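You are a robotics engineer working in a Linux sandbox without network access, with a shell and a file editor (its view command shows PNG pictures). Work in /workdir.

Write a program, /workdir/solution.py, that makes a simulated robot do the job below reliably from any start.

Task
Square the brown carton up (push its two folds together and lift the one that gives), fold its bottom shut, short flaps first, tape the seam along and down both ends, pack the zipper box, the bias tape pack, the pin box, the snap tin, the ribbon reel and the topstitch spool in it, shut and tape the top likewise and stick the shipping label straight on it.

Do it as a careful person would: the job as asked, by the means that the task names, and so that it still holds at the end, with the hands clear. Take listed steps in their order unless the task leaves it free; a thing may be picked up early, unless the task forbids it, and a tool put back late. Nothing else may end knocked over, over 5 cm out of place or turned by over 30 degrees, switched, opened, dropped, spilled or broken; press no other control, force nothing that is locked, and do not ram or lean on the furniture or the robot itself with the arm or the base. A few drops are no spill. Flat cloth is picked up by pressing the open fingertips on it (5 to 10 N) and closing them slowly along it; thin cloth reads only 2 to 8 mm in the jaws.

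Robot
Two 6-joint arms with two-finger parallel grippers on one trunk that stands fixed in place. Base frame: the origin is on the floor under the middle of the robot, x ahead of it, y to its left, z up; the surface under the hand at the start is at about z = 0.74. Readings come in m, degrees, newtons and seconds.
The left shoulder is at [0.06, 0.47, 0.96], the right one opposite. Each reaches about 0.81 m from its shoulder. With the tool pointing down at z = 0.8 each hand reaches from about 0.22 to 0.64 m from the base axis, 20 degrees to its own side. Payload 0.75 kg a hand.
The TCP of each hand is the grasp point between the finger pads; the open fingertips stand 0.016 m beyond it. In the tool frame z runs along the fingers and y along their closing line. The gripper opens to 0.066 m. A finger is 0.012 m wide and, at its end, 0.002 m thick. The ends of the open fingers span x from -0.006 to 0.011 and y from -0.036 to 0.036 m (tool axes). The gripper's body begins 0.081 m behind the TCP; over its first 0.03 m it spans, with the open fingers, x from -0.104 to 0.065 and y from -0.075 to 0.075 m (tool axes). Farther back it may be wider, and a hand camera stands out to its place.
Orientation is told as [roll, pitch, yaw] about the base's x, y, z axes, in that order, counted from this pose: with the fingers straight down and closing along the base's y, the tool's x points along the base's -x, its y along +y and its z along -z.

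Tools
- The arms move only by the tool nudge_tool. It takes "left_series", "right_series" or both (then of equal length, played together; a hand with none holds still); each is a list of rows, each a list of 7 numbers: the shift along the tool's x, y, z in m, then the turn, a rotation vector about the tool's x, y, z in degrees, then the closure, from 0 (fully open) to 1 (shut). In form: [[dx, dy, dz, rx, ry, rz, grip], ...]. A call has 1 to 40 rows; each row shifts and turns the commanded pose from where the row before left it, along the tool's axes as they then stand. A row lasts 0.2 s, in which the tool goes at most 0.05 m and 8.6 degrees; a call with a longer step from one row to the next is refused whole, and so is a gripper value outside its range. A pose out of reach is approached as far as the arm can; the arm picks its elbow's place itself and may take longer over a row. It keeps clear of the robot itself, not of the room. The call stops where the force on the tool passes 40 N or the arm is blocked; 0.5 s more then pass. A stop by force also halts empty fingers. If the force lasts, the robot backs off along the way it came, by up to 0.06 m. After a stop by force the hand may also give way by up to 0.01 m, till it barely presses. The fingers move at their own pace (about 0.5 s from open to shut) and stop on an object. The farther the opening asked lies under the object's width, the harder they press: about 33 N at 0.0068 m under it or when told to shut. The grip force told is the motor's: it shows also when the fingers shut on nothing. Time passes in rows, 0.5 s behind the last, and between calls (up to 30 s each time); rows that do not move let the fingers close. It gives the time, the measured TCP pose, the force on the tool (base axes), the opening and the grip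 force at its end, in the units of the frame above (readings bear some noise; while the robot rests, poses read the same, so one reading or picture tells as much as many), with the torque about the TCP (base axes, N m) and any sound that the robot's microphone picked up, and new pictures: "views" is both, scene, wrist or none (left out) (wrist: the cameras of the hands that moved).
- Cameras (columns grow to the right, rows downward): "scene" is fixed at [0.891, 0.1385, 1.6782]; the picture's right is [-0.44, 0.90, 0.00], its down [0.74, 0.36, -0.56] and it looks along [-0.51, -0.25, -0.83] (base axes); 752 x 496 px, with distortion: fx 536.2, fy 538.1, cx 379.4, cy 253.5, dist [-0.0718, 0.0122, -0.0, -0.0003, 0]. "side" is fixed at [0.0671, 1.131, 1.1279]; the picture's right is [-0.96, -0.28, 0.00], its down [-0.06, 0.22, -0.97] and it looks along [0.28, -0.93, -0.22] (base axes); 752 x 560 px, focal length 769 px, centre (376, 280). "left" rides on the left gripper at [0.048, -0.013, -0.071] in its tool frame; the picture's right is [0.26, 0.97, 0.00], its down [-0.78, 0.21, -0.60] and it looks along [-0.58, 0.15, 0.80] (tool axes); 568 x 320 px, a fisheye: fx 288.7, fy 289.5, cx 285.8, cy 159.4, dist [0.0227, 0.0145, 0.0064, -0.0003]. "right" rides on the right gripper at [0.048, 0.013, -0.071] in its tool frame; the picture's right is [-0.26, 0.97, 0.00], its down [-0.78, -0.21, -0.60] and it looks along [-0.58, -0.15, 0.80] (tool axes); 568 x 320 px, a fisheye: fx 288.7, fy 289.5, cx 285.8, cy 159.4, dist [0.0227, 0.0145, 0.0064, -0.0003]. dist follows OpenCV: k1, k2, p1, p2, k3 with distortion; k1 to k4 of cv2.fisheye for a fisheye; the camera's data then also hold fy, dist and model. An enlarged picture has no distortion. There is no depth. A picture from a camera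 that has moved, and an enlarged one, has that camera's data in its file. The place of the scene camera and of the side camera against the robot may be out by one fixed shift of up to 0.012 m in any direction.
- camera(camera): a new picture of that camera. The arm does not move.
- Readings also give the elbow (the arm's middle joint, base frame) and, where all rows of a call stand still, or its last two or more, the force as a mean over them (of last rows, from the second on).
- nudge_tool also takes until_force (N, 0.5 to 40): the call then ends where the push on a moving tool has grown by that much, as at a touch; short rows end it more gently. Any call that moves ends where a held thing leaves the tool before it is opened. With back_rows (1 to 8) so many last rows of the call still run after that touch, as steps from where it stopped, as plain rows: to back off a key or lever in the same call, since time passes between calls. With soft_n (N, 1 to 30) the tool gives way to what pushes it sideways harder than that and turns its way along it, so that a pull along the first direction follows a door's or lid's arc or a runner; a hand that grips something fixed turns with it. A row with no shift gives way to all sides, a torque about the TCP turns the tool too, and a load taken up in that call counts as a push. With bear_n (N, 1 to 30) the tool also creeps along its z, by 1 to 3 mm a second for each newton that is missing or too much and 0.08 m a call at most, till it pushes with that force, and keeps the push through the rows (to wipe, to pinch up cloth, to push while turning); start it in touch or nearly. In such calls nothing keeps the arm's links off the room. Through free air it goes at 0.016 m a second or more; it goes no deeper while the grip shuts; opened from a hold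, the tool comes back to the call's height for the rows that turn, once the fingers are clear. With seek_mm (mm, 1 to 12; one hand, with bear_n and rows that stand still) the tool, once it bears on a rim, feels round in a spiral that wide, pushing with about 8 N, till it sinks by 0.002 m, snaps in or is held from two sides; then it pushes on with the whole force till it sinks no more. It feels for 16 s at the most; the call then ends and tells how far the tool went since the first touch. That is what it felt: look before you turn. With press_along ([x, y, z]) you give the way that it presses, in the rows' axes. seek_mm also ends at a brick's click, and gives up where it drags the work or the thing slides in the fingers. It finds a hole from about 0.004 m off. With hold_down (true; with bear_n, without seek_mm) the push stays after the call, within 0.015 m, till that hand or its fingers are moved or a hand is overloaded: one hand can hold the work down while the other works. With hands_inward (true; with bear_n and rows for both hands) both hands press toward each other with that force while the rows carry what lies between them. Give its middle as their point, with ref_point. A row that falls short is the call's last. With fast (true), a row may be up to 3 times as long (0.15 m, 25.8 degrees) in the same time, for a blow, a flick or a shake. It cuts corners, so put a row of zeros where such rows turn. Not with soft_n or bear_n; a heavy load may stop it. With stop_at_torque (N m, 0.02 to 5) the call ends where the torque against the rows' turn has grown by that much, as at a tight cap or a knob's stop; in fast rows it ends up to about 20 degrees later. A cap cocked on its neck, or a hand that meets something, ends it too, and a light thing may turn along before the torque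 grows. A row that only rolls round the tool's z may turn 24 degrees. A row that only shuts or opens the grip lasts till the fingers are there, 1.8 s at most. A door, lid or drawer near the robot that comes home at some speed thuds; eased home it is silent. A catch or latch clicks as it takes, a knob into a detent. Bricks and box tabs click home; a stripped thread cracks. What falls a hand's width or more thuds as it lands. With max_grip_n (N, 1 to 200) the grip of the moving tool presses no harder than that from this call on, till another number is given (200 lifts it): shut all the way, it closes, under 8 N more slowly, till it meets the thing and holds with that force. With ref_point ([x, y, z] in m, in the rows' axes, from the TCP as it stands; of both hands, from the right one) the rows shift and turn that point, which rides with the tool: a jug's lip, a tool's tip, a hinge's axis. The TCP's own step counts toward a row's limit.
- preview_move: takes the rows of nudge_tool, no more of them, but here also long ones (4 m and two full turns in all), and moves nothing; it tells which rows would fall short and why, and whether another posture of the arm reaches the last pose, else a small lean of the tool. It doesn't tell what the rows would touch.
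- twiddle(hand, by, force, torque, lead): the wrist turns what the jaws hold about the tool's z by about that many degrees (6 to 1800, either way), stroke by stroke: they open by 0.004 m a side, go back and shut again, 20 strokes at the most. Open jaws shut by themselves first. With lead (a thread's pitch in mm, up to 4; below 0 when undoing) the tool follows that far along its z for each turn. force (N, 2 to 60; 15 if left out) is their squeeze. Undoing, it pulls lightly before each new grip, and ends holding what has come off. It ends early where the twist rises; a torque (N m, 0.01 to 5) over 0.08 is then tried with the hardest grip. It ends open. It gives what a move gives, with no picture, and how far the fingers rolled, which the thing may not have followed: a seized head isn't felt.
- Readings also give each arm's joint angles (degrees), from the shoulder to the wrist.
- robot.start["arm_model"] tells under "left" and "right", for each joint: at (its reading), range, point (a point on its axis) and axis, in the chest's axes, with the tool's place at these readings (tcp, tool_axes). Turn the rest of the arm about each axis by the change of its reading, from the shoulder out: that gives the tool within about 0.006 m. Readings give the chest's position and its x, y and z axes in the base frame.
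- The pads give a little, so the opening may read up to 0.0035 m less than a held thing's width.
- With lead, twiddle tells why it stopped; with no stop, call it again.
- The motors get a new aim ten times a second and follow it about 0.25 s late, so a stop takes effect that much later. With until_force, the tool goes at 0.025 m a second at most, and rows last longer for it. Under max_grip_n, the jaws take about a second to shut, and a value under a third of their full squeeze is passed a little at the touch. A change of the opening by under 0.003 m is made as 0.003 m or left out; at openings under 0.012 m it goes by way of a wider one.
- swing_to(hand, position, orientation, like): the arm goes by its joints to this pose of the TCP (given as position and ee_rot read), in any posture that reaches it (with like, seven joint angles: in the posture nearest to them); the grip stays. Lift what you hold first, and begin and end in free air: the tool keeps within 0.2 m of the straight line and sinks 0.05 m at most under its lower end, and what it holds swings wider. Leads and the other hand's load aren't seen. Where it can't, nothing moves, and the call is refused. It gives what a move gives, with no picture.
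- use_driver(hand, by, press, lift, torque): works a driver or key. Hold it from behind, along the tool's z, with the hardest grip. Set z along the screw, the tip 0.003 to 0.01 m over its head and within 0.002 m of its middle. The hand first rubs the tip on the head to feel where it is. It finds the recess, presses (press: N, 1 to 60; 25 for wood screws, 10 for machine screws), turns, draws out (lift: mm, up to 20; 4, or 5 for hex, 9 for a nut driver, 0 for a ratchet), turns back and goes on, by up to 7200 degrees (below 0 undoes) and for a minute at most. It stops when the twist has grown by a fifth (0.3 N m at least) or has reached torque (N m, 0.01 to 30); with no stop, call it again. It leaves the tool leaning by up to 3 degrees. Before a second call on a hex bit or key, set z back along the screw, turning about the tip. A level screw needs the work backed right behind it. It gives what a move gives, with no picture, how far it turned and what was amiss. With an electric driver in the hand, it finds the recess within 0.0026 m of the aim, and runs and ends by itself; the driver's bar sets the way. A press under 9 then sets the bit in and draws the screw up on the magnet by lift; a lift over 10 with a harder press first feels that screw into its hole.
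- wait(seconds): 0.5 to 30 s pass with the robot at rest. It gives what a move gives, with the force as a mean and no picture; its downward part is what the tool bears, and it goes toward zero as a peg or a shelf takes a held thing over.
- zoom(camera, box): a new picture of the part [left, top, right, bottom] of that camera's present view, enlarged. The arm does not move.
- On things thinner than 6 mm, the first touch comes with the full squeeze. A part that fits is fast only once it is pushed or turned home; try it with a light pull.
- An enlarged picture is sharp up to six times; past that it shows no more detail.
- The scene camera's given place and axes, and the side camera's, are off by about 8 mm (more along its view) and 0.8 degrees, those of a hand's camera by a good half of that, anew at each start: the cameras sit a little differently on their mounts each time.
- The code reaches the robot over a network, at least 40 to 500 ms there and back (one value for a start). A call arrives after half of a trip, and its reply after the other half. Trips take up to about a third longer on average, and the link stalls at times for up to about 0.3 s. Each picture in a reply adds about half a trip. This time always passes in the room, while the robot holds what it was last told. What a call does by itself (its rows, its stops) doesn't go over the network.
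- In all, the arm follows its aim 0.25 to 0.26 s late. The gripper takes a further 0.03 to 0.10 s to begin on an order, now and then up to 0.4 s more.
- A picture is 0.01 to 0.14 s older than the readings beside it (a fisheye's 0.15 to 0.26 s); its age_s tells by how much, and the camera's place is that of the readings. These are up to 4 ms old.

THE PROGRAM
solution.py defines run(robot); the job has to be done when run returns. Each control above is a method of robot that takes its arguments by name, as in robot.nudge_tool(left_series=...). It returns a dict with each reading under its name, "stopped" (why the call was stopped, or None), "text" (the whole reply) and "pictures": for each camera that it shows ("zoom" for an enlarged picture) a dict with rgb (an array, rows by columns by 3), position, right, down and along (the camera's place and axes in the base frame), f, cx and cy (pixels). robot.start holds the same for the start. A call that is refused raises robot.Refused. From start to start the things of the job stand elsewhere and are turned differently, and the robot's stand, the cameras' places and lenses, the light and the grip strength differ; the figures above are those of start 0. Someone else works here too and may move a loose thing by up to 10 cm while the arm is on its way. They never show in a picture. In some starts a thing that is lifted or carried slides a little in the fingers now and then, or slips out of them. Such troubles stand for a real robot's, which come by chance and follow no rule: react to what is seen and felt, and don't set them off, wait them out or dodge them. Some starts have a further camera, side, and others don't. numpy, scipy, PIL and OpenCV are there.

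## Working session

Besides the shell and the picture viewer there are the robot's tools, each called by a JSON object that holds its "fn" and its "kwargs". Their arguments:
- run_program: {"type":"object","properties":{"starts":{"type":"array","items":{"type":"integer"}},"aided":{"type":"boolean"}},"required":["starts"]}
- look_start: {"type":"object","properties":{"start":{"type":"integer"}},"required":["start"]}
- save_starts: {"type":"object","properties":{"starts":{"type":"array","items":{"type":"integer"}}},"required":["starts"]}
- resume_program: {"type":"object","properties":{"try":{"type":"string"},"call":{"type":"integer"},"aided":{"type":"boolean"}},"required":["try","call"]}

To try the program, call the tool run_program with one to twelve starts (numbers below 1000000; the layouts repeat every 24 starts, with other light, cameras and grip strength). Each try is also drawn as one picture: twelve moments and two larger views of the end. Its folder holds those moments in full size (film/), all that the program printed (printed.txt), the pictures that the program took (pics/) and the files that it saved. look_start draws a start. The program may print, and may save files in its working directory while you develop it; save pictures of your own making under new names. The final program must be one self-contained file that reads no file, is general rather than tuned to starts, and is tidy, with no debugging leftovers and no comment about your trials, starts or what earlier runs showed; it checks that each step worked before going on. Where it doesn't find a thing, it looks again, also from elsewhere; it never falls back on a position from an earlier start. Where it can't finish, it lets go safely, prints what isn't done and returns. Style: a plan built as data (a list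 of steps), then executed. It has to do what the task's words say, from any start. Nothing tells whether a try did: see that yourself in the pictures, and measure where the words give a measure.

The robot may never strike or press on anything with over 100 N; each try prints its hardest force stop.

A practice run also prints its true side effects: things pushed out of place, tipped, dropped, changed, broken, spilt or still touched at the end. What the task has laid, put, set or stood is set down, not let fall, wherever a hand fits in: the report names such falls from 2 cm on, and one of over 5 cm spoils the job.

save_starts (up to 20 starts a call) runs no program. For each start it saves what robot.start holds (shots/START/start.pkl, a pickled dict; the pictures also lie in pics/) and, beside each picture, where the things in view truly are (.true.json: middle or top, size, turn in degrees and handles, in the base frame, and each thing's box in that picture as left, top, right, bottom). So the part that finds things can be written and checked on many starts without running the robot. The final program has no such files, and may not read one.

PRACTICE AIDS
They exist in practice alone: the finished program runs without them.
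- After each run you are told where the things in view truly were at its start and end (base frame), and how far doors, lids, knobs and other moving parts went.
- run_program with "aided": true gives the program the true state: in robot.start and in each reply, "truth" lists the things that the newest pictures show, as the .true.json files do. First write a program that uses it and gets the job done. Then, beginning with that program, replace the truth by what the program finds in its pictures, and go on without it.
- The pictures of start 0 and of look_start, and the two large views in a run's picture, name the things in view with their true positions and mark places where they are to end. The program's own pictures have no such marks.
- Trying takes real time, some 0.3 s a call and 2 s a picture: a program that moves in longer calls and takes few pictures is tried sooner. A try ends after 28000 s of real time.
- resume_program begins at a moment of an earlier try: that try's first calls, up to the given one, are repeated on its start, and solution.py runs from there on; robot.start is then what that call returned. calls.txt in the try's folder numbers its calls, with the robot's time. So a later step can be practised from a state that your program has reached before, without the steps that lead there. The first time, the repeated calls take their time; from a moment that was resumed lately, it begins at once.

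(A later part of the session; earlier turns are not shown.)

```bash
cd /workdir; sed -n 1,420p dev/job.py
```

```text
from core import *

# ---------------------------------------------------------------- the things of the job

TABLE = 0.74
TIP = vec(0, 0, 0.016)
HALF_LENGTH, HALF_WIDTH, FLAP = 0.122, 0.087, 0.083
FLAT_EDGE, LEFT_FOLD, RIGHT_FOLD = 0.1355, -0.12, 0.29
BOTTOM_UP, UPRIGHT = 0.185, 0.101

SIZES = {'zipper box': (0.095, 0.044, 0.028), 'bias tape pack': (0.08, 0.05, 0.022),
         'pin box': (0.072, 0.046, 0.024), 'snap tin': (0.054, 0.054, 0.03),
         'ribbon reel': (0.052, 0.052, 0.028), 'topstitch spool': (0.039, 0.039, 0.056)}
ITEM_GRIP, FULL_GRIP = 12, 200

# Where each item stands in the carton, the hand's lean there and how far off its middle it is held.
SLOTS = {'ribbon reel': (vec(0, 0.049, 0.004), 22, 0), 'bias tape pack': (vec(-0.03, -0.026, 0.008), 5, 0.02),
         'pin box': (vec(0.03, -0.026, 0.008), 5, 0.02), 'zipper box': (vec(0, -0.031, 0.031), 6, 0.018),
         'topstitch spool': (vec(0, 0.052, 0.032), 18, 0), 'snap tin': (vec(0, -0.022, 0.059), 6, 0)}

GUN_GRIP, GUN_ROLLER, GUN_NOSE = vec(-0.05, -0.017, -0.005), vec(0.141, -0.05, 0), vec(0.153, -0.05, -0.029)
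GUN_PARTS = [((0.0365, 0.0095, -0.029), (0.106, 0.106, 0.058)), ((-0.085, -0.017, -0.029), (0.14, 0.024, 0.047))]
GUN_TO_TOOL = np.diag([1.0, -1.0, -1.0])
GUN_UPRIGHT = rot(Z * -90) @ rot(Y * 90)
GUN_BEARING, GUN_REACH = -8.0, 0.47

FEEDER_MIDDLE, FEEDER_SIZE = vec(0.014, 0, -0.075), (0.144, 0.12, 0.076)


def at(place, R, point, grip=None):
    """The waypoint that brings a point of the tool to a place."""
    return place - R @ point, R, grip


def closure(width):
    return float(np.clip(1 - width / OPENING, 0, 1))


def together(poses):
    return {side: [pose[side] for pose in poses] for side in poses[0]}


def hand_points(opening):
    """Points of the fingers and the gripper's body that come nearest to things beside the work."""
    fingers = [(x, side * (opening / 2 + 0.003 + min(0.035, 0.47 * back)), 0.016 - back)
               for back in (0, 0.015, 0.03, 0.05, 0.075) for side in (1, -1)
               for x in (max(-0.03, -0.006 - 0.4 * back), min(0.03, 0.011 + 0.4 * back))]
    cube = [(0.066, y, z) for y in (-0.026, 0, 0.026) for z in (-0.062, -0.09)]
    rail = [(x, y, -0.081) for x in (-0.03, 0.03) for y in (-0.075, -0.04, 0, 0.04, 0.075)]
    return np.array(fingers + cube + rail + [(-0.11, y, -0.098) for y in (-0.024, 0.024)])


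class Frame:
    """A place and a turn about the vertical."""

    def __init__(self, origin, yaw):
        self.origin, self.yaw, self.R = np.array(origin, float), yaw, rot(Z * yaw)

    def __call__(self, x, y, z):
        return self.origin + self.R @ vec(x, y, z)

    def local(self, points):
        return (points - self.origin) @ self.R

    def toward(self, other, share):
        return Frame(self.origin + (other.origin - self.origin) * share, self.yaw + (other.yaw - self.yaw) * share)

    def gap(self, other):
        return np.linalg.norm((other.origin - self.origin)[:2])

    def clearance(self, size, points):
        """The least distance of points from a box, or a cylinder, that stands here."""
        q = self.local(points) - Z * size[2] / 2
        if size[0] == size[1]:
            out = np.c_[np.hypot(q[:, 0], q[:, 1]) - size[0] / 2, np.abs(q[:, 2]) - size[2] / 2]
        else:
            out = np.abs(q) - np.array(size) / 2
        return (np.linalg.norm(np.maximum(out, 0), axis=1) + np.minimum(out.max(axis=1), 0)).min()


BENCH = Frame((0.435, -0.15, TABLE), -47.0)


class Job:
    def __init__(self, rig, eyes):
        self.rig, self.eyes = rig, eyes
        self.left, self.right = rig.left, rig.right
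        self.items, self.spare_spots = {}, []
        self.flat = self.shear = self.label = self.gun = None
        self.carton, self.rim = BENCH, None
        self.roller = None

    def flap_point(self, across, side, angle, radius, along=0.0, off=0.0):
        """A point on a flap that is folded inward by an angle, `off` beyond its middle plane."""
        half, rim = (HALF_WIDTH, self.rim) if across else (HALF_LENGTH, self.rim - 0.004)
        out = side * (half - radius * sind(angle) - off * cosd(angle))
        height = rim + 0.002 + radius * cosd(angle) - off * sind(angle)
        return self.carton(along, out, height) if across else self.carton(out, along, height)

    def feeder_clearance(self, points):
        return Frame(self.label(*FEEDER_MIDDLE), self.label.yaw).clearance(FEEDER_SIZE, points)

    # ------------------------------------------------------------ looking

    def view(self, **views):
        """Points the hands' cameras, each given as (target, heading, elevation, distance), past the open fingers."""
        poses = {}
        for side, (target, heading, elevation, distance) in views.items():
            for step in range(8):
                down = elevation - 3 * step
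                ray = rot(Z * heading) @ vec(cosd(down), 0, -sind(down))
                poses[side] = at(target - ray * (distance + 0.015 * step), attitude(heading, 68 - down),
                                 vec(0.048, 0, -0.071), 0)
                if self.rig.arms[side].reaches(*poses[side][:2]):
                    break
        self.rig.swing(**poses)

    def survey(self):
        for left, right in (((0.4, 0.15), (0.42, -0.2)), ((0.57, 0.17), (0.57, -0.15)), ((0.42, 0.5), (0.47, -0.55))):
            self.view(left=(vec(*left, TABLE), -10, 66, 0.42), right=(vec(*right, TABLE), 10, 66, 0.42))
            self.eyes.gather()
        self.items, self.flat, self.label, self.gun, self.spare_spots = self.eyes.layout()

    def look_at_flat(self):
        middle = self.flat(0.085, 0, 0.02)
        self.view(left=(self.flat(0, 0, 0.02), -50, 48, 0.4), right=(middle, 25, 62, 0.4))
        self.flat, self.shear = self.eyes.flat(self.flat, self.shear)

    def look_at_carton(self, state):
        middle = self.carton(0, 0, self.rim / 2 + 0.03)
        self.view(left=(middle, -62, 42, 0.41), right=(middle, 45, 50, 0.39))
        self.carton = self.eyes.carton(self.carton, self.rim, state)

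    # ------------------------------------------------------------ items

    def hand_over_spot(self):
        wall = self.carton(-HALF_LENGTH - 0.105, 0, 0)
        return Frame(wall + self.carton.R @ Y * (0.335 - wall[0]) / self.carton.R[0, 1], self.carton.yaw + 90)

    @staticmethod
    def grasp_height(name):
        height = SIZES[name][2]
        return min(height + 0.002, 0.85 * height + 0.006)

    def best_grasp(self, side, name):
        """The heading, lean, sideways lean and opening that reach an item with the most room; None if none does."""
        arm, item, (length, width, _) = self.rig.arms[side], self.items[name], SIZES[name]
        place = item(0, 0, self.grasp_height(name))
        bearing = np.degrees(np.arctan2(*(place - arm.shoulder)[1::-1]))
        turns = range(-80, 81, 10) if length == width else [wrap(item.yaw - bearing, 180)]
        options = sorted((0.15 * lean + 0.4 * abs(roll) + 0.02 * abs(turn) + 300 * (0.022 - spare), turn, lean, roll, spare)
                         for turn in turns for lean in range(0, 46, 5) for roll in (0, 5, -5, 10, -10)
                         for spare in (0.022, 0.013))
        best, best_score = None, -np.inf
        for cost, turn, lean, roll, spare in options:
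            if 12 - cost < best_score:
                break
            R = attitude(bearing + turn, lean) @ rot(X * roll)
            if arm.slack(place, R) < 0.004 or arm.slack(place + Z * 0.12 - R[:, 2] * 0.02, R) < 0:
                continue
            hand = place + hand_points(min(OPENING, width + spare)) @ R.T
            points = np.vstack([hand, hand + Z * 0.035 - R[:, 2] * 0.01])
            room = min([0.012, self.feeder_clearance(points)] +
                       [other.clearance(SIZES[key], points) for key, other in self.items.items() if key != name])
            score = 1000 * (room + 2 * min(room, 0)) - cost
            if score > best_score:
                best, best_score = (bearing + turn, lean, roll, width + spare), score
        return best

    def pick(self, side, name, lean=None, offset=0.0):
        """Takes an item from the table; with a lean given, along the hand-over spot.

        Returns the tool's axes against the item's."""
        arm, (length, width, _) = self.rig.arms[side], SIZES[name]
        for _ in range(4):
            item = self.items[name]
            if lean is None:
                grasp = self.best_grasp(side, name)
            else:
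                along = self.hand_over_spot().yaw
                grasp = (along if length == width else along + wrap(item.yaw - along, 180), lean, 0, OPENING)
            if grasp is None:
                raise Setback(f'the {name} is out of reach')
            held = attitude(0, grasp[1]) @ rot(X * grasp[2])
            R = rot(Z * grasp[0]) @ held
            place = Frame(item.origin, grasp[0])(offset, 0, self.grasp_height(name))
            look = place + R @ vec(0.02 + offset, 0, -0.02) + Z * 0.055
            if np.linalg.norm((arm.p - look)[:2]) > 0.04:
                self.rig.swing(**{side: (vec(look[0], look[1], 0.9), R, 0)})
            self.rig.move(**{side: (look, R, 0)})
            self.items[name] = self.eyes.item(name, item, side)
            if item.gap(self.items[name]) < 0.015 and (length == width or
                                                      abs(wrap(item.yaw - self.items[name].yaw, 180)) < 8):
                break
        heading = grasp[0] + (length != width) * wrap(self.items[name].yaw - grasp[0], 180)
        R = rot(Z * heading) @ held
        place = Frame(self.items[name].origin, heading)(offset, 0, self.grasp_height(name))
        self.rig.move(**{side: [(place + Z * 0.035 - R[:, 2] * 0.01, R, closure(grasp[3])), (place, R)]},
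                      speed=0.1)
        self.rig.move(**{side: (None, None, 1)}, rest=4, free=(), max_grip_n=ITEM_GRIP)
        self.rig.move(**{side: (place + Z * 0.12 - R[:, 2] * 0.02, R)}, free=())
        return held

    def put(self, side, place, R, above):
        arm = self.rig.arms[side]
        over = vec(place[0], place[1], above)
        self.rig.move(**{side: [(over, R), (place + Z * 0.02, R)]}, speed=0.15)
        self.rig.move(**{side: (place - Z * 0.002, R)}, speed=0.06, free=())
        self.rig.move(**{side: (None, None, closure(arm.width + 0.012))}, rest=2, free=())
        self.rig.move(**{side: (over, R)}, speed=0.15)

    def shift(self, side, name, spot):
        """Moves an item to another spot of the table."""
        held, arm = self.pick(side, name), self.rig.arms[side]
        length, width, _ = SIZES[name]
        place = spot(0, 0, self.grasp_height(name))
        bearing = np.degrees(np.arctan2(*(place - arm.shoulder)[1::-1]))
        heading = bearing if length == width and held[0, 2] > sind(18) else spot.yaw
        self.rig.swing(**{side: (vec(place[0], place[1], 0.9), rot(Z * heading) @ held)})
        self.put(side, place, rot(Z * heading) @ held, 0.9)
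        self.items[name] = Frame(spot.origin, heading)

    def in_the_way(self, name):
        item, (length, width, _) = self.items[name], SIZES[name]
        extent = (length * abs(sind(item.yaw)) + width * abs(cosd(item.yaw)) if length != width else width) / 2
        return item.origin[1] - extent < (0.18 if item.origin[0] < 0.4 else 0.14)

    def clear_table(self):
        """Sets aside the items that lie where the carton is worked on."""
        spot = self.hand_over_spot()
        self.rig.move(right=(vec(0.36, -0.36, 1.0), attitude(20, 10)))
        for name in sorted(filter(self.in_the_way, SIZES),
                           key=lambda key: (self.best_grasp('left', key) is None, spot.gap(self.items[key]))):
            if self.best_grasp('left', name) is None:
                self.shift('right', name, spot)
                self.rig.move(right=(vec(0.36, -0.36, 1.0), attitude(20, 10)))
            self.shift('left', name, self.spare_spots.pop(0))

    def pack(self, name):
        slot, lean, offset = SLOTS[name]
        spot = self.hand_over_spot()
        self.shift('left', name, spot)
        self.rig.move(left=(vec(0.34, 0.28, 0.98), attitude(-30, 0)))
        height = self.grasp_height(name)
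        over = (spot.origin + vec(-0.015, -0.03, 0.225 + height), attitude(spot.yaw, max(lean, 20)))
        self.rig.move(right=over)
        self.pick('right', name, max(lean, 13), offset)
        self.rig.move(right=over, free=())
        self.put('right', self.carton(*(slot + vec(0, offset, height))), attitude(spot.yaw, lean), over[0][2])
        del self.items[name]
        self.view(right=(self.carton(0, 0, 0.04), spot.yaw, 68, 0.3))
        self.carton = self.eyes.carton(self.carton, self.rim, 'packing')

    # ------------------------------------------------------------ the flat carton

    @staticmethod
    def on_ledge(flat, y, z):
        return at(flat(-0.01, y - FLAT_EDGE, z), flat.R @ attitude(np.interp(flat.origin[1], (-0.19, -0.11), (68, 80)), 45, 90), vec(0, -0.002, 0.016), 1)

    @staticmethod
    def scooping(flat, angle, radius, z):
        place = flat(0.12 + radius * cosd(angle), -0.035, z + radius * sind(angle))
        return at(place, flat.R @ attitude(180, 45, 90), vec(0, -0.0355, 0.016), 0)

    def room_at(self, flat):
        """The least room that the hands and the opening carton have with the carton lying there."""
        reach = min(self.left.slack(*self.on_ledge(flat, 0.019, -0.006)[:2]),
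                    self.right.slack(*self.scooping(flat, 145, 0.157, 0)[:2]))
        outline = flat.local(np.array([self.label(x, y, 0) for x in np.linspace(-0.058, 0.086, 13) for y in (-0.06, 0.06)]))
        wall = (LEFT_FOLD - outline[:, 0]) * sind(42) - outline[:, 2] * cosd(42)
        feeder = np.maximum(wall, outline[:, 1] - FLAT_EDGE).min()
        place, R, _ = self.scooping(flat, 0, 0.185, 0)
        hand = place + hand_points(OPENING) @ R.T
        gun = min(Frame(self.gun(*middle), self.gun.yaw).clearance(size, hand) for middle, size in GUN_PARTS)
        far = max(flat(x, FLAT_EDGE, 0)[0] for x in (LEFT_FOLD, RIGHT_FOLD))
        return min(reach + 0.004, feeder, gun, flat(0, -FLAT_EDGE, 0)[0] - 0.32, 0.67 - far,
                   -0.04 - flat.origin[1], (flat.yaw + 118) / 400, (-80 - flat.yaw) / 400)

    def line_up(self):
        """Slides the flat carton under the fingertips to where both hands can work on it."""
        def pressing(flat, sides, z):
            poses = {'left': at(flat(-0.095, -0.035, z), attitude(-42, 47), TIP, 1),
                     'right': at(flat(0.17 if len(sides) == 2 else 0.06, -0.025, z), attitude(35, 15), TIP, 1)}
            return {side: poses[side] for side in sides}

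        places = [Frame((x, y, TABLE), yaw) for x in (0.46, 0.475, 0.49, 0.505) for y in np.arange(-0.23, -0.04, 0.01)
                  for yaw in (-90, -97, -104, -111)]
        goal = max(places, key=lambda place: min(self.room_at(place), 0.025) - 0.02 * place.gap(self.flat)
                   - 0.00003 * abs(place.yaw - self.flat.yaw))
        for _ in range(4):
            self.look_at_flat()
            if self.room_at(self.flat) > min(self.room_at(goal) - 0.008, 0.012):
                return
            both = self.left.reaches(*pressing(self.flat, SIDES, 0.06)['left'][:2])
            sides, end = (SIDES, goal) if both else (('right',), Frame(goal.origin, self.flat.yaw))
            self.rig.move(**together([pressing(self.flat, sides, z) for z in (0.1, 0.03)]))
            self.rig.move(**together([pressing(self.flat.toward(end, share), sides, -0.004)
                                      for share in np.linspace(0, 1, 5)]), speed=0.06, rest=1, free=())
            self.rig.move(**pressing(end, sides, 0.08), speed=0.1)

    def touch_table(self, side, pose, point):
        """Lowers a fingertip on the table. Returns the height at which it reads there."""
        arm = self.rig.arms[side]
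        self.rig.move(**{side: pose(0.02)})
        self.rig.move(**{side: pose(-0.006)}, speed=0.04, free=())
        return (arm.p + arm.R @ point)[2] - TABLE

    def square_up(self):
        """Pushes the folds together, then lifts the right one while the left hand keeps the lower side down."""
        rig, flat = self.rig, self.flat

        def pushing(gap, z):
            return {'left': at(flat(LEFT_FOLD - gap, -0.035, z), attitude(-75, 38), TIP, 1),
                    'right': at(flat(RIGHT_FOLD + gap, -0.035, z), flat.R @ attitude(180, 5, 90), TIP, 1)}

        rig.swing(**pushing(0.02, 0.12))
        rig.move(**pushing(0.02, 0.02))
        rig.move(**together([pushing(0.02, 0), pushing(-0.008, 0), pushing(0.02, 0.003), pushing(0.02, 0.1)]), speed=0.05)
        self.look_at_flat()
        flat = self.flat
        rig.swing(left=self.on_ledge(flat, -0.015, 0.1), right=self.scooping(flat, 0, 0.185, 0.12))
        floor = self.touch_table('left', lambda z: self.on_ledge(flat, -0.015, z), vec(0, -0.002, 0.016))
        before = self.on_ledge(flat, -0.015, floor + 0.009)
        rig.move(left=before, speed=0.04)
        rig.settle(left=before[:2], within=0.0015)
        self.eyes.peek('ledge', 'left')
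        rig.move(left=[self.on_ledge(flat, y, floor + z) for y, z in ((0.008, 0.008), (0.016, 0.002), (0.019, -0.006))],
                 speed=0.03, free=())
        self.flat, self.shear = self.eyes.flat(flat, self.shear)
        flat = self.flat
        floor = self.touch_table('right', lambda z: self.scooping(flat, 0, 0.185, z), vec(0, -0.0355, 0.016))
        rig.move(right=self.scooping(flat, 0, 0.157, floor), speed=0.04, free=())
        rig.move(right=[self.scooping(flat, angle, 0.157, floor) for angle in (8, 16, 25, 35)], speed=0.08, free=())
        self.eyes.peek('lifted', 'left')
        rig.move(right=[self.scooping(flat, angle, 0.157, floor) for angle in range(46, 146, 11)], speed=0.12, free=())
        self.eyes.peek('far', 'left')
        rig.move(right=[self.scooping(flat, angle, 0.157, floor) for angle in range(135, 30, -13)], speed=0.15)
        rig.move(left=[self.on_ledge(flat, -0.005, 0.04), self.on_ledge(flat, -0.04, 0.16)],
                 right=[self.scooping(flat, 35, 0.2, 0.02), self.scooping(flat, 35, 0.2, 0.14)])
        self.shear = 77

    def stand_up(self):
        """Pinches both short bottom flaps of the lying tube and stands it on the bench, bottom up."""
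        def holding(place, tilt, grip, radius=0.055, lift=0.0, steeper=0):
            middle = place(0, 0, lift + FLAT_EDGE * sind(tilt) + 0.089 * cosd(tilt))
            B, share, poses = place.R @ rot(X * -tilt), tilt / 90, {}
            for side, end, bend, spin in (('left', -1, 20 * share, 0), ('right', 1, -5 * share, min(0, 24 * share - 8))):
                F = rot(Z * end * bend)
                poses[side] = (middle + B @ (vec(end * HALF_LENGTH, -0.05, 0.01) - F @ Y * radius),
                               B @ F @ attitude(90, 77 + 6 * share - steeper, spin), grip)
            return poses

        rig = self.rig
        self.look_at_flat()
        start = Frame(self.flat(0.099 * cosd(self.shear) / sind(self.shear), 0, 0), self.flat.yaw)
        rig.swing(**holding(start, 25, 0, 0.14, 0.03))
        rig.move(**holding(start, 0, 0, 0.112, 0.01, steeper=7))
        self.eyes.peek('flaps', *SIDES)
        rig.move(**holding(start, 0, 0), speed=0.08)
        rig.move(**holding(start, 0, 1), rest=4, free=(), max_grip_n=FULL_GRIP)
        self.eyes.peek('pinched')
        path = [holding(Frame(start.toward(BENCH, share).origin, start.toward(BENCH, share ** 2).yaw), 90 * share, 1,
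                        lift=0.015) for share in np.linspace(0, 1, 12)]
        rig.move(**together(path), speed=0.1, spin=25, free=())
        rig.move(**holding(BENCH, 90, 1, lift=-0.003), speed=0.04, rest=2, free=())
        rig.move(**holding(BENCH, 90, 0.3), rest=3)
        rig.move(**holding(BENCH, 90, 0.3, 0.115, steeper=-8), speed=0.1)
        self.carton, self.rim = BENCH, BOTTOM_UP

    # ------------------------------------------------------------ flaps

    def fold_short_flaps(self):
        def poses(angle, lift=0.0):
            lean = np.interp(angle, (0, 90, 120), (38, 28, 18))
            aside = np.interp(angle, (0, 70), (20, 3))
            R = {'left': self.carton.R @ attitude(0, lean, -90),
                 'right': self.carton.R @ rot(Y * (lean - 12)) @ attitude(90, aside)}
            return {side: at(self.flap_point(False, end, angle, 0.055) + Z * lift, R[side], TIP, 1)
                    for side, end in (('left', -1), ('right', 1))}

        self.look_at_carton('open')
        self.rig.swing(**poses(-40, 0.08))
        self.rig.move(**poses(-40))
        self.rig.move(**together([poses(angle) for angle in (-10, 20, 45, 70, 90, 115)]), speed=0.1, free=())
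        self.rig.move(**together([poses(angle) for angle in (90, 65, 40)] + [poses(20, 0.06)]), speed=0.12)

    def crease_short_flaps(self):
        """Squeezes each short flap toward the inside of its wall, so that it stays down."""
        self.look_at_carton('short folded')
        self.rig.move(left=(vec(0.3, 0.24, 1.05), attitude(-50, 25)))
        for end in (1, -1):
            def jaws(inside, height, width):
                place = self.carton(end * (0.12 - inside + width / 2), 0.012, self.rim + height)
                return at(place, self.carton.R @ attitude(90, 12), TIP, closure(width))

            self.rig.move(right=[jaws(0.045, 0.11, OPENING), jaws(0.045, 0.06, OPENING)])
            self.rig.move(right=jaws(0.045, -0.035, OPENING), speed=0.08, free=())
            self.rig.move(right=[jaws(width / 2 + 0.001, -0.035, width) for width in (0.05, 0.04, 0.03, 0.022)],
                          speed=0.02, rest=3, free=(), max_grip_n=FULL_GRIP)
            self.eyes.peek('shut')
            self.rig.move(right=jaws(0.04, -0.035, OPENING), rest=2, free=())
            self.rig.move(right=jaws(0.04, 0.11, OPENING), speed=0.12)

    def fold_long_flaps(self, spread):
        """The right hand holds the near flap while the left folds the far one; the left then holds both down."""
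        def far(angle, lead=0.004, lift=0.0):
            R = self.carton.R @ rot(X * np.interp(angle, (-40, 20), (-25, 0))) @ attitude(-13, 40)
            return at(self.flap_point(True, 1, angle, 0.065, -0.03, lead) + Z * lift, R, TIP, 1)

        def near(angle, lead=0.004, lift=0.0):
            R = self.carton.R @ attitude(105, np.interp(angle, (-30, 90), (32, 45)), 90)
            return at(self.flap_point(True, -1, angle, 0.062, 0.035, lead) + Z * lift, R, TIP, 1)

        def hold(y, height, grip):
            return self.carton(0.02, y, self.rim + height), self.carton.R @ attitude(90, 0, 90), grip

        def outside(angle, gap, lift=0.0):
            edge = self.flap_point(True, 1, angle, FLAP, -0.03)
            return at(edge + self.carton.R @ vec(0, gap - 0.002, lift - 0.022), far(angle)[1], TIP, 1)
```

```bash
cd /workdir; sed -n 420,650p dev/job.py; cat dev/harness.py
```

```text
        rig = self.rig
        self.look_at_carton('creased')
        reach = HALF_WIDTH + FLAP * sind(spread)
        depth = FLAP * cosd(spread) - 0.008
        rig.swing(left=outside(-spread, 0.025, 0.07), right=hold(0.012 - reach, 0.125, 0))
        rig.move(left=outside(-spread, 0.025), right=hold(0.012 - reach, depth, 0), speed=0.1)
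        if spread:
            rig.move(left=[outside(-spread * share, -0.008 * (share < 1)) for share in (1, 0.6, 0.3, 0)],
                     right=[hold(0.033 - HALF_WIDTH - FLAP * sind(spread * share) + 0.008 * (share < 1),
                                 depth + (0.062 - depth) * (1 - share), 0) for share in (1, 0.6, 0.3, 0)],
                     speed=0.06, free=())
        rig.move(right=[hold(0.02 * bool(spread) - HALF_WIDTH, 0.06, 0.5), hold(-HALF_WIDTH, 0.058, 1)],
                 speed=0.04, rest=3, free=())
        start, path = self.carton, []
        for share in (0.25, 0.5, 0.75, 1):
            self.carton = start.toward(BENCH, share)
            path.append({'left': outside(0, 0.012), 'right': hold(-HALF_WIDTH, 0.058, 1)})
        rig.move(**together(path), speed=0.06, spin=20, free=())
        self.eyes.peek('pinched', 'left')
        rig.move(left=[far(angle) for angle in (0, 20, 40, 60, 75, 90)] + [far(90, 0.024)], speed=0.1, free=())
        rig.move(right=hold(-HALF_WIDTH, 0.058, 0.3), rest=2, free=())
        rig.move(right=hold(-HALF_WIDTH - 0.01, 0.125, 0.3))
        rig.swing(right=near(-50, -0.03, 0.085))
        rig.move(right=near(-50, -0.03, 0.02))
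        rig.move(right=[near(angle) for angle in (-30, 0, 20, 40, 60, 75, 90)] + [near(90, 0.016)], speed=0.1, free=())
        self.carton = self.eyes.carton(self.carton, self.rim, 'both held')
        R = far(90)[1]
        rig.move(left=[far(90, -0.004), at(self.carton(-0.04, 0, self.rim + 0.009), R, TIP, 0)],
                 speed=0.05, rest=2, free=())
        rig.move(left=at(self.carton(-0.04, 0, self.rim - 0.02), R, TIP, 0), speed=0.05, free=())
        rig.move(right=[near(angle, -0.004) for angle in (70, 40, 0)])
        self.view(right=(self.carton(0, 0, self.rim / 2 + 0.03), 55, 45, 0.36))
        self.carton = self.eyes.carton(self.carton, self.rim, 'held')

    def turn_over(self):
        """The left hand rolls the carton by a long top flap: on its side, then with a new grip on its bottom."""
        def holding(place, roll, point, R, grip, lift=0.0):
            B = place.R @ rot(X * roll)
            middle = place(0, 0, lift + 0.0945 * abs(cosd(roll)) + 0.089 * abs(sind(roll)))
            return middle + B @ point, B @ R, grip

        def by_side(place, roll, x, grip, lift=0.0):
            return holding(place, roll, vec(x, 0.09, -0.0495), attitude(0, 60), grip, lift)

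        def by_edge(roll, back, grip, lift=0.0):
            return holding(BENCH, roll, vec(-0.07 - back, HALF_WIDTH, -0.075 - back), rot(X * 180) @ attitude(0, 45),
                           grip, lift)

        def backing(gap, lift=0.0):
            return at(self.carton(HALF_LENGTH + 0.004 + gap, 0.06, 0.088 + lift), attitude(80, 45, 90), TIP, 1)

        rig = self.rig
        self.look_at_carton('taped')
        start = self.carton
        rig.swing(['left'], left=by_side(start, 0, -0.2, 0.25, 0.15), right=backing(0.04, 0.15))
        rig.move(left=by_side(start, 0, -0.17, 0.25, 0.02), right=backing(0.03))
        rig.move(left=by_side(start, 0, -0.15, 0.25), right=backing(-0.004), speed=0.06, free=('left',))
        self.eyes.peek('before', 'left')
        rig.move(left=by_side(start, 0, -0.098, 0.25), right=backing(-0.012), speed=0.04, free=())
        self.eyes.peek('in', 'left')
        rig.move(left=(None, None, 1), rest=3, free=(), max_grip_n=FULL_GRIP)
        self.eyes.peek('pinch')
        rig.move(right=[backing(0.04), backing(0.06, 0.15), (vec(0.45, -0.42, 1.02), attitude(40, 30))])
        rig.move(left=[by_side(start.toward(BENCH, share), 90 * share, -0.11, 1, 0.004 * min(1, 8 * share, 8 - 8 * share))
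                       for share in np.linspace(0, 1, 13)[1:]], speed=0.1, spin=25, rest=2, free=())
        rig.move(left=(None, None, 0.6), rest=2, free=())
        rig.move(left=by_side(BENCH, 90, -0.17, 0.6), speed=0.08)
        rig.move(left=(self.left.p + vec(-0.04, 0.1, 0.06),))
        self.carton = BENCH
        self.view(right=(BENCH(0, 0, 0.1), 45, 50, 0.39))
        rig.swing(left=by_edge(90, 0.09, 0.4, 0.04))
        rig.move(left=by_edge(90, 0.04, 0.4))
        self.eyes.peek('lying', *SIDES)
        rig.move(left=by_edge(90, 0, 0.4), speed=0.08)
        rig.move(left=(None, None, 1), rest=3, free=())
        self.eyes.peek('pinch')
        rig.move(left=[by_edge(roll, 0, 1, 0.004 * (roll < 179)) for roll in np.linspace(90, 180, 12)[1:]],
                 speed=0.1, spin=25, rest=2, free=())
        rig.move(left=(None, None, 0.6), rest=2, free=())
        rig.move(left=by_edge(180, 0.06, 0.6), speed=0.08)
        self.rim = UPRIGHT

    def spread_long_flaps(self):
        """Bends both long flaps outward, so that the hand fits into the carton."""
        def hooks(angle, off, lift=0.0):
            R = {'left': self.carton.R @ attitude(-5, 41), 'right': self.carton.R @ attitude(90, 10, 90)}
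            return {side: at(self.flap_point(True, wall, angle, 0.06, -0.01 * wall, off) + Z * lift, R[side], TIP, 1)
                    for side, wall in (('left', 1), ('right', -1))}

        self.look_at_carton('open')
        self.rig.swing(**hooks(0, 0.018, 0.06))
        self.rig.move(**hooks(0, 0.018), speed=0.08)
        self.rig.move(**together([hooks(angle, -0.004) for angle in (0, -20, -40, -60, -80, -90)]), speed=0.08, free=())
        self.rig.move(**together([hooks(angle, 0.01) for angle in (-70, -50, -30)] + [hooks(-20, 0.01, 0.07)]), speed=0.1)
        self.look_at_carton('spread')
        self.rig.move(left=(vec(0.34, 0.28, 0.98), attitude(-30, 0)))

    # ------------------------------------------------------------ tape

    def gun_path(self):
        """From lying in its place to standing on its nose: turned toward the arm, then rolled up."""
        def nose_down(place, G):
            return vec(place[0], place[1], TABLE + (G @ (GUN_GRIP - GUN_NOSE))[2]), G @ GUN_TO_TOOL

        start, end = self.gun(*GUN_GRIP), self.right.shoulder + rot(Z * GUN_BEARING) @ X * GUN_REACH
        turn = 180 + GUN_BEARING - self.gun.yaw
        turning = [nose_down(start + (end - start) * share - Y * 0.05 * np.sin(np.pi * share),
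                             rot(Z * (self.gun.yaw + share * turn)) @ rot(Y * min(3, 12 * share)))
                   for share in np.linspace(0, 1, 13)]
        rolling = [nose_down(end, rot(Z * (180 + GUN_BEARING)) @ rot(Y * pitch)) for pitch in np.linspace(3, 90, 12)]
        return turning, rolling

    def take_gun(self):
        rig = self.rig
        self.view(right=(self.gun.origin, self.gun.yaw, 68, 0.3))
        self.gun = self.eyes.gun(self.gun)
        place, R = self.gun(*GUN_GRIP), self.gun.R @ GUN_TO_TOOL
        rig.swing(right=(place + Z * 0.12, R, 0))
        rig.move(right=(place + Z * 0.06, R))
        self.eyes.peek('over gun', 'right')
        rig.move(right=(place, R), speed=0.08)
        rig.settle(right=(place, R))
        rig.move(right=(None, None, 1), rest=4, free=(), max_grip_n=FULL_GRIP)
        turning, rolling = self.gun_path()
        rig.move(right=turning[1:], speed=0.15, free=())
        self.right.weight, self.right.weight_at = 0.6, vec(0.07, -0.02, 0)
        self.roller = GUN_TO_TOOL.T @ (GUN_ROLLER - GUN_GRIP)
        rig.move(right=rolling[1:], speed=0.15, spin=35, free=())
        rig.move(right=(rolling[-1][0] + Z * (self.rim - 0.08),), speed=0.15, free=())

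    def return_gun(self):
        turning, rolling = self.gun_path()
        place, R = rolling[-1]
        self.rig.move(right=[(vec(0.43, -0.25, TABLE + self.rim + 0.26),), (place + Z * (self.rim - 0.03), R),
                             (place + Z * 0.02, R)], speed=0.15, free=())
        self.rig.move(right=[(p + Z * 0.002, R) for p, R in rolling[::-1]], speed=0.15, spin=35, free=())
        self.right.weight = 0.0
        self.rig.move(right=turning[-2::-1], speed=0.15, free=())
        self.rig.move(right=(None, None, 0), rest=3, free=())
        self.rig.move(right=(self.right.goal[0] + Z * 0.12,))
        self.view(right=(self.gun.origin, self.gun.yaw, 68, 0.3))
        self.eyes.gun(self.gun)

    def roll(self, x, z, pitch, y=0.0):
        """The roller's middle at a place by the carton's top face, the gun pitched forward by an angle."""
        G = self.carton.R @ rot(Y * pitch) @ GUN_UPRIGHT
        return at(self.carton(x, y, self.rim + 0.004 + z), G @ GUN_TO_TOOL, self.roller)

    def dab_wall(self, end, x, heights, pitch, y):
        """Presses the tape on an end wall at each height, as far as it takes for a firm touch."""
        for z in heights:
            self.rig.move(right=self.roll(x + end * 0.024, z, pitch, y), speed=0.06, free=())
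            for _ in range(3):
                self.rig.move(right=self.roll(x, z, pitch, y), speed=0.05, rest=1, free=())
                lag = end * (self.carton.local(self.right.p + self.right.R @ self.roller)[0] - x)
                self.eyes.peek(f'dab {x:.3f} {z:.3f} lag {lag:.3f}')
                x -= end * np.clip(0.015 - lag, -0.008, 0.008)
                if lag > 0.012:
                    break
            self.rig.move(right=self.roll(x + end * 0.024, z, pitch, y), speed=0.06, free=())

    def tape_seam(self):
        rig = self.rig
        rig.move(right=[self.roll(0.2, -0.04, 0, -0.08), self.roll(0.17, -0.03, 20), self.roll(0.16, -0.022, 45)],
                 speed=0.12, free=())
        self.roller = self.eyes.roller(self.roller)
        self.dab_wall(1, 0.11, (-0.022, -0.007, 0.008, 0.018), 45, -0.005)
        rig.move(right=[self.roll(0.112, 0.036, 42, -0.01), self.roll(0.111, 0, 36, -0.013),
                        self.roll(0.1, -0.006, 24, -0.013), self.roll(0.08, -0.008, 8, -0.013),
                        self.roll(0.02, -0.01, -18, -0.013)], speed=0.04, free=())
        self.eyes.peek('half', 'left', 'right')
        R = self.carton.R @ attitude(-47, 50)
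        rig.move(left=[at(self.carton(-0.05, 0, self.rim + 0.045), self.left.goal[1], TIP, 0),
                       at(self.carton(-0.04, 0.06, self.rim + 0.045), R, TIP, 1)], speed=0.08)
        rig.move(left=at(self.carton(-0.028, 0.062, self.rim - 0.036), R, TIP, 1), speed=0.05, free=())
        rig.move(right=[self.roll(-0.05, -0.016, -26, -0.014), self.roll(-0.11, -0.018, -30, -0.016),
                        self.roll(-0.135, -0.016, -34, -0.014), self.roll(-0.122, 0.004, -56, -0.012)],
                 speed=0.04, free=())
        self.eyes.peek('end')
        self.dab_wall(-1, -0.094, (0, -0.014, -0.028, -0.042), -60, -0.011)
        rig.move(right=[self.roll(-0.155, -0.04, -35), self.roll(-0.17, 0.1, -10)], speed=0.08, free=())
        rig.move(left=[at(self.carton(-0.04, 0.08, self.rim + 0.05), R, TIP, 1), (vec(0.42, 0.25, 1.05), R)], speed=0.15)

    # ------------------------------------------------------------ label

    def stick_label(self):
        rig = self.rig
        self.look_at_carton('taped')
        self.view(left=(self.label.origin, self.label.yaw - 10, 55, 0.24))
        label = self.label = self.eyes.label(self.label)
        R = attitude(label.yaw, 72, -90)
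        rig.swing(left=(label(-0.057, 0, 0.05) - R[:, 2] * 0.06, R, 0.55))
        rig.move(left=(label(-0.085, 0, 0.008), R))
        self.eyes.peek('label', 'left')
        rig.move(left=(label(-0.055, 0, 0.003), R), speed=0.06)
        rig.move(left=(None, None, 1), rest=4, free=(), max_grip_n=FULL_GRIP)
        rig.move(left=[(label(-0.055, 0, 0.03), R), (label(-0.045, 0, 0.07), R), (label(-0.045, 0, 0.14), R)],
                 speed=0.06, free=())
        top = Frame(self.carton(0, 0.036, self.rim + 0.004), self.carton.yaw)
        R = top.R @ attitude(0, 72, -90)
        press = top.R @ attitude(90, 35)
        rig.move(left=(top(-0.042, 0, 0.1), R), speed=0.12)
        self.eyes.peek('over', *SIDES)
        rig.swing(right=at(top(0.04, -0.05, 0.09), press, TIP, 0))
        rig.move(left=(top(-0.042, 0, 0.07), R), speed=0.06)
        rig.move(left=[(top(-0.042, 0, 0.056), R), (top(-0.05, 0, 0.035), R), (top(-0.054, 0, 0.02), R)], speed=0.03)
        rig.move(right=[at(top(0.035, 0, 0.05), press, TIP, 1), at(top(0.035, 0, -0.012), press, TIP, 1)],
                 speed=0.06, free=())
        rig.move(left=(None, None, 0.75), rest=2)
        rig.move(left=[(top(-0.09, 0, 0.025), R), (top(-0.14, 0.02, 0.08), R)], speed=0.05)
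        rig.move(right=at(top(0.035, 0, 0.02), press, TIP, 1), speed=0.06)
        for x in (0.015, -0.005, -0.025, -0.045):
            rig.move(right=[at(top(x, 0, z), press, TIP, 1) for z in (0.02, -0.012, -0.012, 0.02)], speed=0.06)
        rig.move(right=at(top(0, -0.03, 0.1), press, TIP, 1))
        self.look_at_carton('labelled')


PLAN = [('survey',), ('clear_table',), ('line_up',), ('square_up',), ('stand_up',),
        ('fold_short_flaps',), ('crease_short_flaps',), ('fold_long_flaps', 0),
        ('take_gun',), ('tape_seam',), ('return_gun',), ('turn_over',), ('spread_long_flaps',),
        *[('pack', name) for name in SLOTS],
        ('fold_short_flaps',), ('crease_short_flaps',), ('fold_long_flaps', 49),
        ('take_gun',), ('tape_seam',), ('return_gun',), ('stick_label',)]
"""dev loader: truth eyes that also record the pictures, per-step pickles"""
import sys,os,pickle,traceback,cv2
sys.path.insert(0,'/workdir/dev')
from dbg import *
import dbg, job
from job import *
class Cheat:
    def __init__(s,rig): s.rig=rig; s.dry=type(rig.robot).__name__=='Fake'
    def look(s,tag,P,size=.3,cams=SIDES,side=False,**info):
        b=s.rig
        if s.dry: return
        pics={}; T={}
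        for c in cams:
            pics[c]=b.call('camera',camera=c)['pictures'][c]; T.update(b.Tnow)
        for c in ('scene','side')[:1+side] if P is not None else ():
            if c in b.fixed:
                try: pics[c]=b.snap(P,size,c,say=False)['pictures']['zoom']; T.update(b.Tnow)
                except b.robot.Refused: pass
        b.Tnow=T
        pics={c:dict(p,rgb=cv2.imencode('.png',p['rgb'])[1]) for c,p in pics.items()}
        pickle.dump(dict(tag=tag,pics=pics,T=T,Tall=b.T,info=info,arms={h:dict(p=a.p,R=a.R,q=a.q,width=a.width,way=a.way,force=a.force) for h,a in b.arms.items()}),open(f'look{b.n:04d}.pkl','wb'))
    def gather(s): s.look('survey',None)
    def layout(s):
        b=s.rig
        if not s.dry: b.snap(vec(.48,-.58,.77),.2,say=False); b.snap(vec(.62,.15,.8),.2,say=False)
        else: b.T.setdefault('red tape gun',dict(centre=GUNS(b.T),yaw=10))
        spots=[Frame((x,y,TABLE),0) for x,y in ((.36,.53),(.36,.61),(.36,.69),(.45,.53),(.45,.61),(.45,.69))]
        return {n:s.frame(n) for n in SIZES},s.frame('brown carton'),s.label(None,False),s.gun(None,False),spots
    def frame(s,n): t=s.rig.T[n]; return Frame(vec(*t['centre'][:2],TABLE),t['yaw'])
    def item(s,name,guess,side):
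        if s.dry: return guess
        s.look('item',guess.origin,.12,(side,),name=name,hand=side,guess=(guess.origin,guess.yaw))
        if name not in s.rig.Tnow: print('   not seen',name); return guess
        f=s.frame(name); t=s.rig.T[name]; print('   item',name,f_(np.array(t['centre'])*1000),'off',f_((f.origin-guess.origin)*1000),'yaw',t['yaw'],'tilt',t['tilt'])
        return f
    def flat(s,old,shear):
        if s.dry: return getattr(s.rig.job,'dry_flat',old),shear
        s.look('flat',old(.08,0,.03),.33,guess=(old.origin,old.yaw)); b=s.rig; b.say()
        return s.frame('brown carton'),b.T['brown carton left wall']['now']
    def carton(s,old,rim,state):
        if s.dry: return old
        s.look('carton',old.origin+Z*rim*.7,.25,SIDES if state!='packing' else ('right',),side=state in('taped','labelled'),state=state,rim=rim,guess=(old.origin,old.yaw)); b=s.rig; b.say(); t=b.T['brown carton']; C=rot(Z*t['yaw'])
        f=Frame(np.array(t['centre'])*vec(1,1,0)+C@vec(0,.087 if t['centre'][2]>.85 else -.087,TABLE),t['yaw'])
        print('   carton',state,f_(f.origin*1000),f.yaw,' '.join(n[:3]+'('+f_(f.local(np.array(t['centre']))*1000)+' t%d)'%t['tilt'] for n,t in b.Tnow.items() if n in (*SIZES,'shipping label') and np.abs(f.local(np.array(t['centre']))).max()<.12))
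        if f.gap(old)>.08: raise Setback('carton lost')
        return f
    def gun(s,old,look=True):
        if look: s.look('gun',old.origin,.2,('right',))
        t=s.rig.T['red tape gun']
        if not s.dry: print('   gun',t['centre'],t['yaw'],t['tilt'])
        return Frame(vec(*t['centre'][:2],.769),t['yaw'])
    def label(s,old,look=True):
        if look: s.look('label',old.origin,.15,('left',))
        t=s.rig.T['shipping label']; return Frame(t['centre'],t['yaw']+90)
    def roller(s,guess):
        if s.dry: return guess
        s.look('roller',s.rig.right.p+s.rig.right.R@guess*.5,.25); return gun_in_tool(s.rig,GUN_TO_TOOL)[1]
    def peek(s,tag,*cams):
        if s.dry: return
        b=s.rig; j=b.job; r=b.right
        s.look('peek',j.carton(0,0,j.rim*.7) if j.rim else j.flat(.05,0,.05),.25,cams,what=tag)
        if r.weight:
            L=lambda v:f_((j.carton.local(r.p+r.R@v)-Z*(j.rim+.004))*1000)
            print(f'   [{b.n}] {tag}: read',L(j.roller),'true',L(gun_in_tool(b,GUN_TO_TOOL,False)[1]) if 'red tape gun' in b.Tnow else '?')
        else: b.rep('left',tag,None,TIP); b.rep('right','',None,TIP); b.say()
def GUNS(T):
    l=T['shipping label']['centre']; return [.456+(l[0]-.62),-.546+(l[1]-.21)*.67,.769]
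def drive(robot,*a,**k):
    if type(robot).__name__=='Fake': return drive_(robot,*a,**k)
    out=sys.stdout; sys.stdout=open('log.txt','w',buffering=1)
    try: drive_(robot,*a,**k)
    finally: sys.stdout.close(); sys.stdout=out
    L=open('log.txt').read().split('\n'); print([l for l in L if l.startswith('==')][-1]); print(L[-2][:200])
def drive_(robot,steps,state=None,setup=None,eyes=Cheat):
    if state and state.endswith('.pkl'):
        d=pickle.load(open('/workdir/runs/'+state,'rb')); b=DRig.__new__(DRig); b.__dict__.update(d['rig']); b.robot=robot
        if type(robot).__name__=='Fake': robot.adopt(b)
        elif 'left_position' in robot.start: b.note(robot.start)
        j=Job(b,eyes(b)); j.__dict__.update(d['job'])
    else:
        b=dbg.begin(robot,state); j=Job(b,eyes(b))
    b.job=j
    if setup: setup(j)
    for k,(name,*args) in enumerate(steps):
        print(f'== {name} {args} call {b.n} t={getattr(b,"reply",{}).get("t",0):.0f}')
        if j.eyes.dry: scene(j,name)
        try: getattr(j,name)(*args)
        except Exception: traceback.print_exc(limit=-4,file=sys.stdout); return
        if not j.eyes.dry:
            pickle.dump(dict(rig={k:v for k,v in b.__dict__.items() if k not in('robot','reply','job')},job={k:v for k,v in j.__dict__.items() if k not in('rig','eyes','left','right')}),open(f's{b.n}.pkl','wb'))
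    print('== end call',b.n)
def scene(j,name):
    geom.OBST.clear(); geom.PAY.clear(); f=j.carton
    if name in('tape_seam','return_gun'): geom.PAY['right']=(geom.GUN-GUN_GRIP)@GUN_TO_TOOL
    if j.label is not None:
        obst(feeder=(j.label(.026,0,-.0375),(.06,.059,.037),j.label.R))
        if name not in('take_gun','tape_seam','return_gun'): obst(roll=(j.gun(.0365,.0095,0),(.04,.04,.029)),handle=(j.gun(-.09,-.017,0),(.06,.011,.018),j.gun.R))
    if name=='line_up':
        places=[Frame((x,y,TABLE),yaw) for x in (.46,.475,.49,.505) for y in np.arange(-.23,-.04,.01) for yaw in (-90,-97,-104,-111)]
        g=max(places,key=lambda p:min(j.room_at(p),.025)-.02*p.gap(j.flat)-.00003*abs(p.yaw-j.flat.yaw)); print('   goal',g.origin,g.yaw,'room %.3f'%j.room_at(g),'from',j.flat.origin,j.flat.yaw,'%.3f'%j.room_at(j.flat))
        o=j.eyes.flat; n=[0]
        def flat(old,sh):
            n[0]+=1; return (old if n[0]==1 else g),sh
        j.eyes.flat=flat
    if j.rim is None: return
    h=j.rim/2
    if name in('pack','crease_short_flaps','fold_short_flaps'):
        obst(**{f'w{s}':(f(0,s*.087,h),(.12,.002,h),f.R) for s in(1,-1)})
    elif name!='turn_over': obst(box=(f(0,0,h),(.124,.089,h),f.R))
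    if name=='pack': obst(**{f'e{s}':(f(s*.122,0,.092),(.002,.083,.092),f.R) for s in(1,-1)})
    if name in('pack','crease_short_flaps','fold_short_flaps'):
        a=-49 if j.rim<.15 else 0
        obst(**{f'f{s}':(j.flap_point(True,s,a,.0415),(.12,.002,.0415),f.R@rot(X*s*a)) for s in(1,-1)})
```

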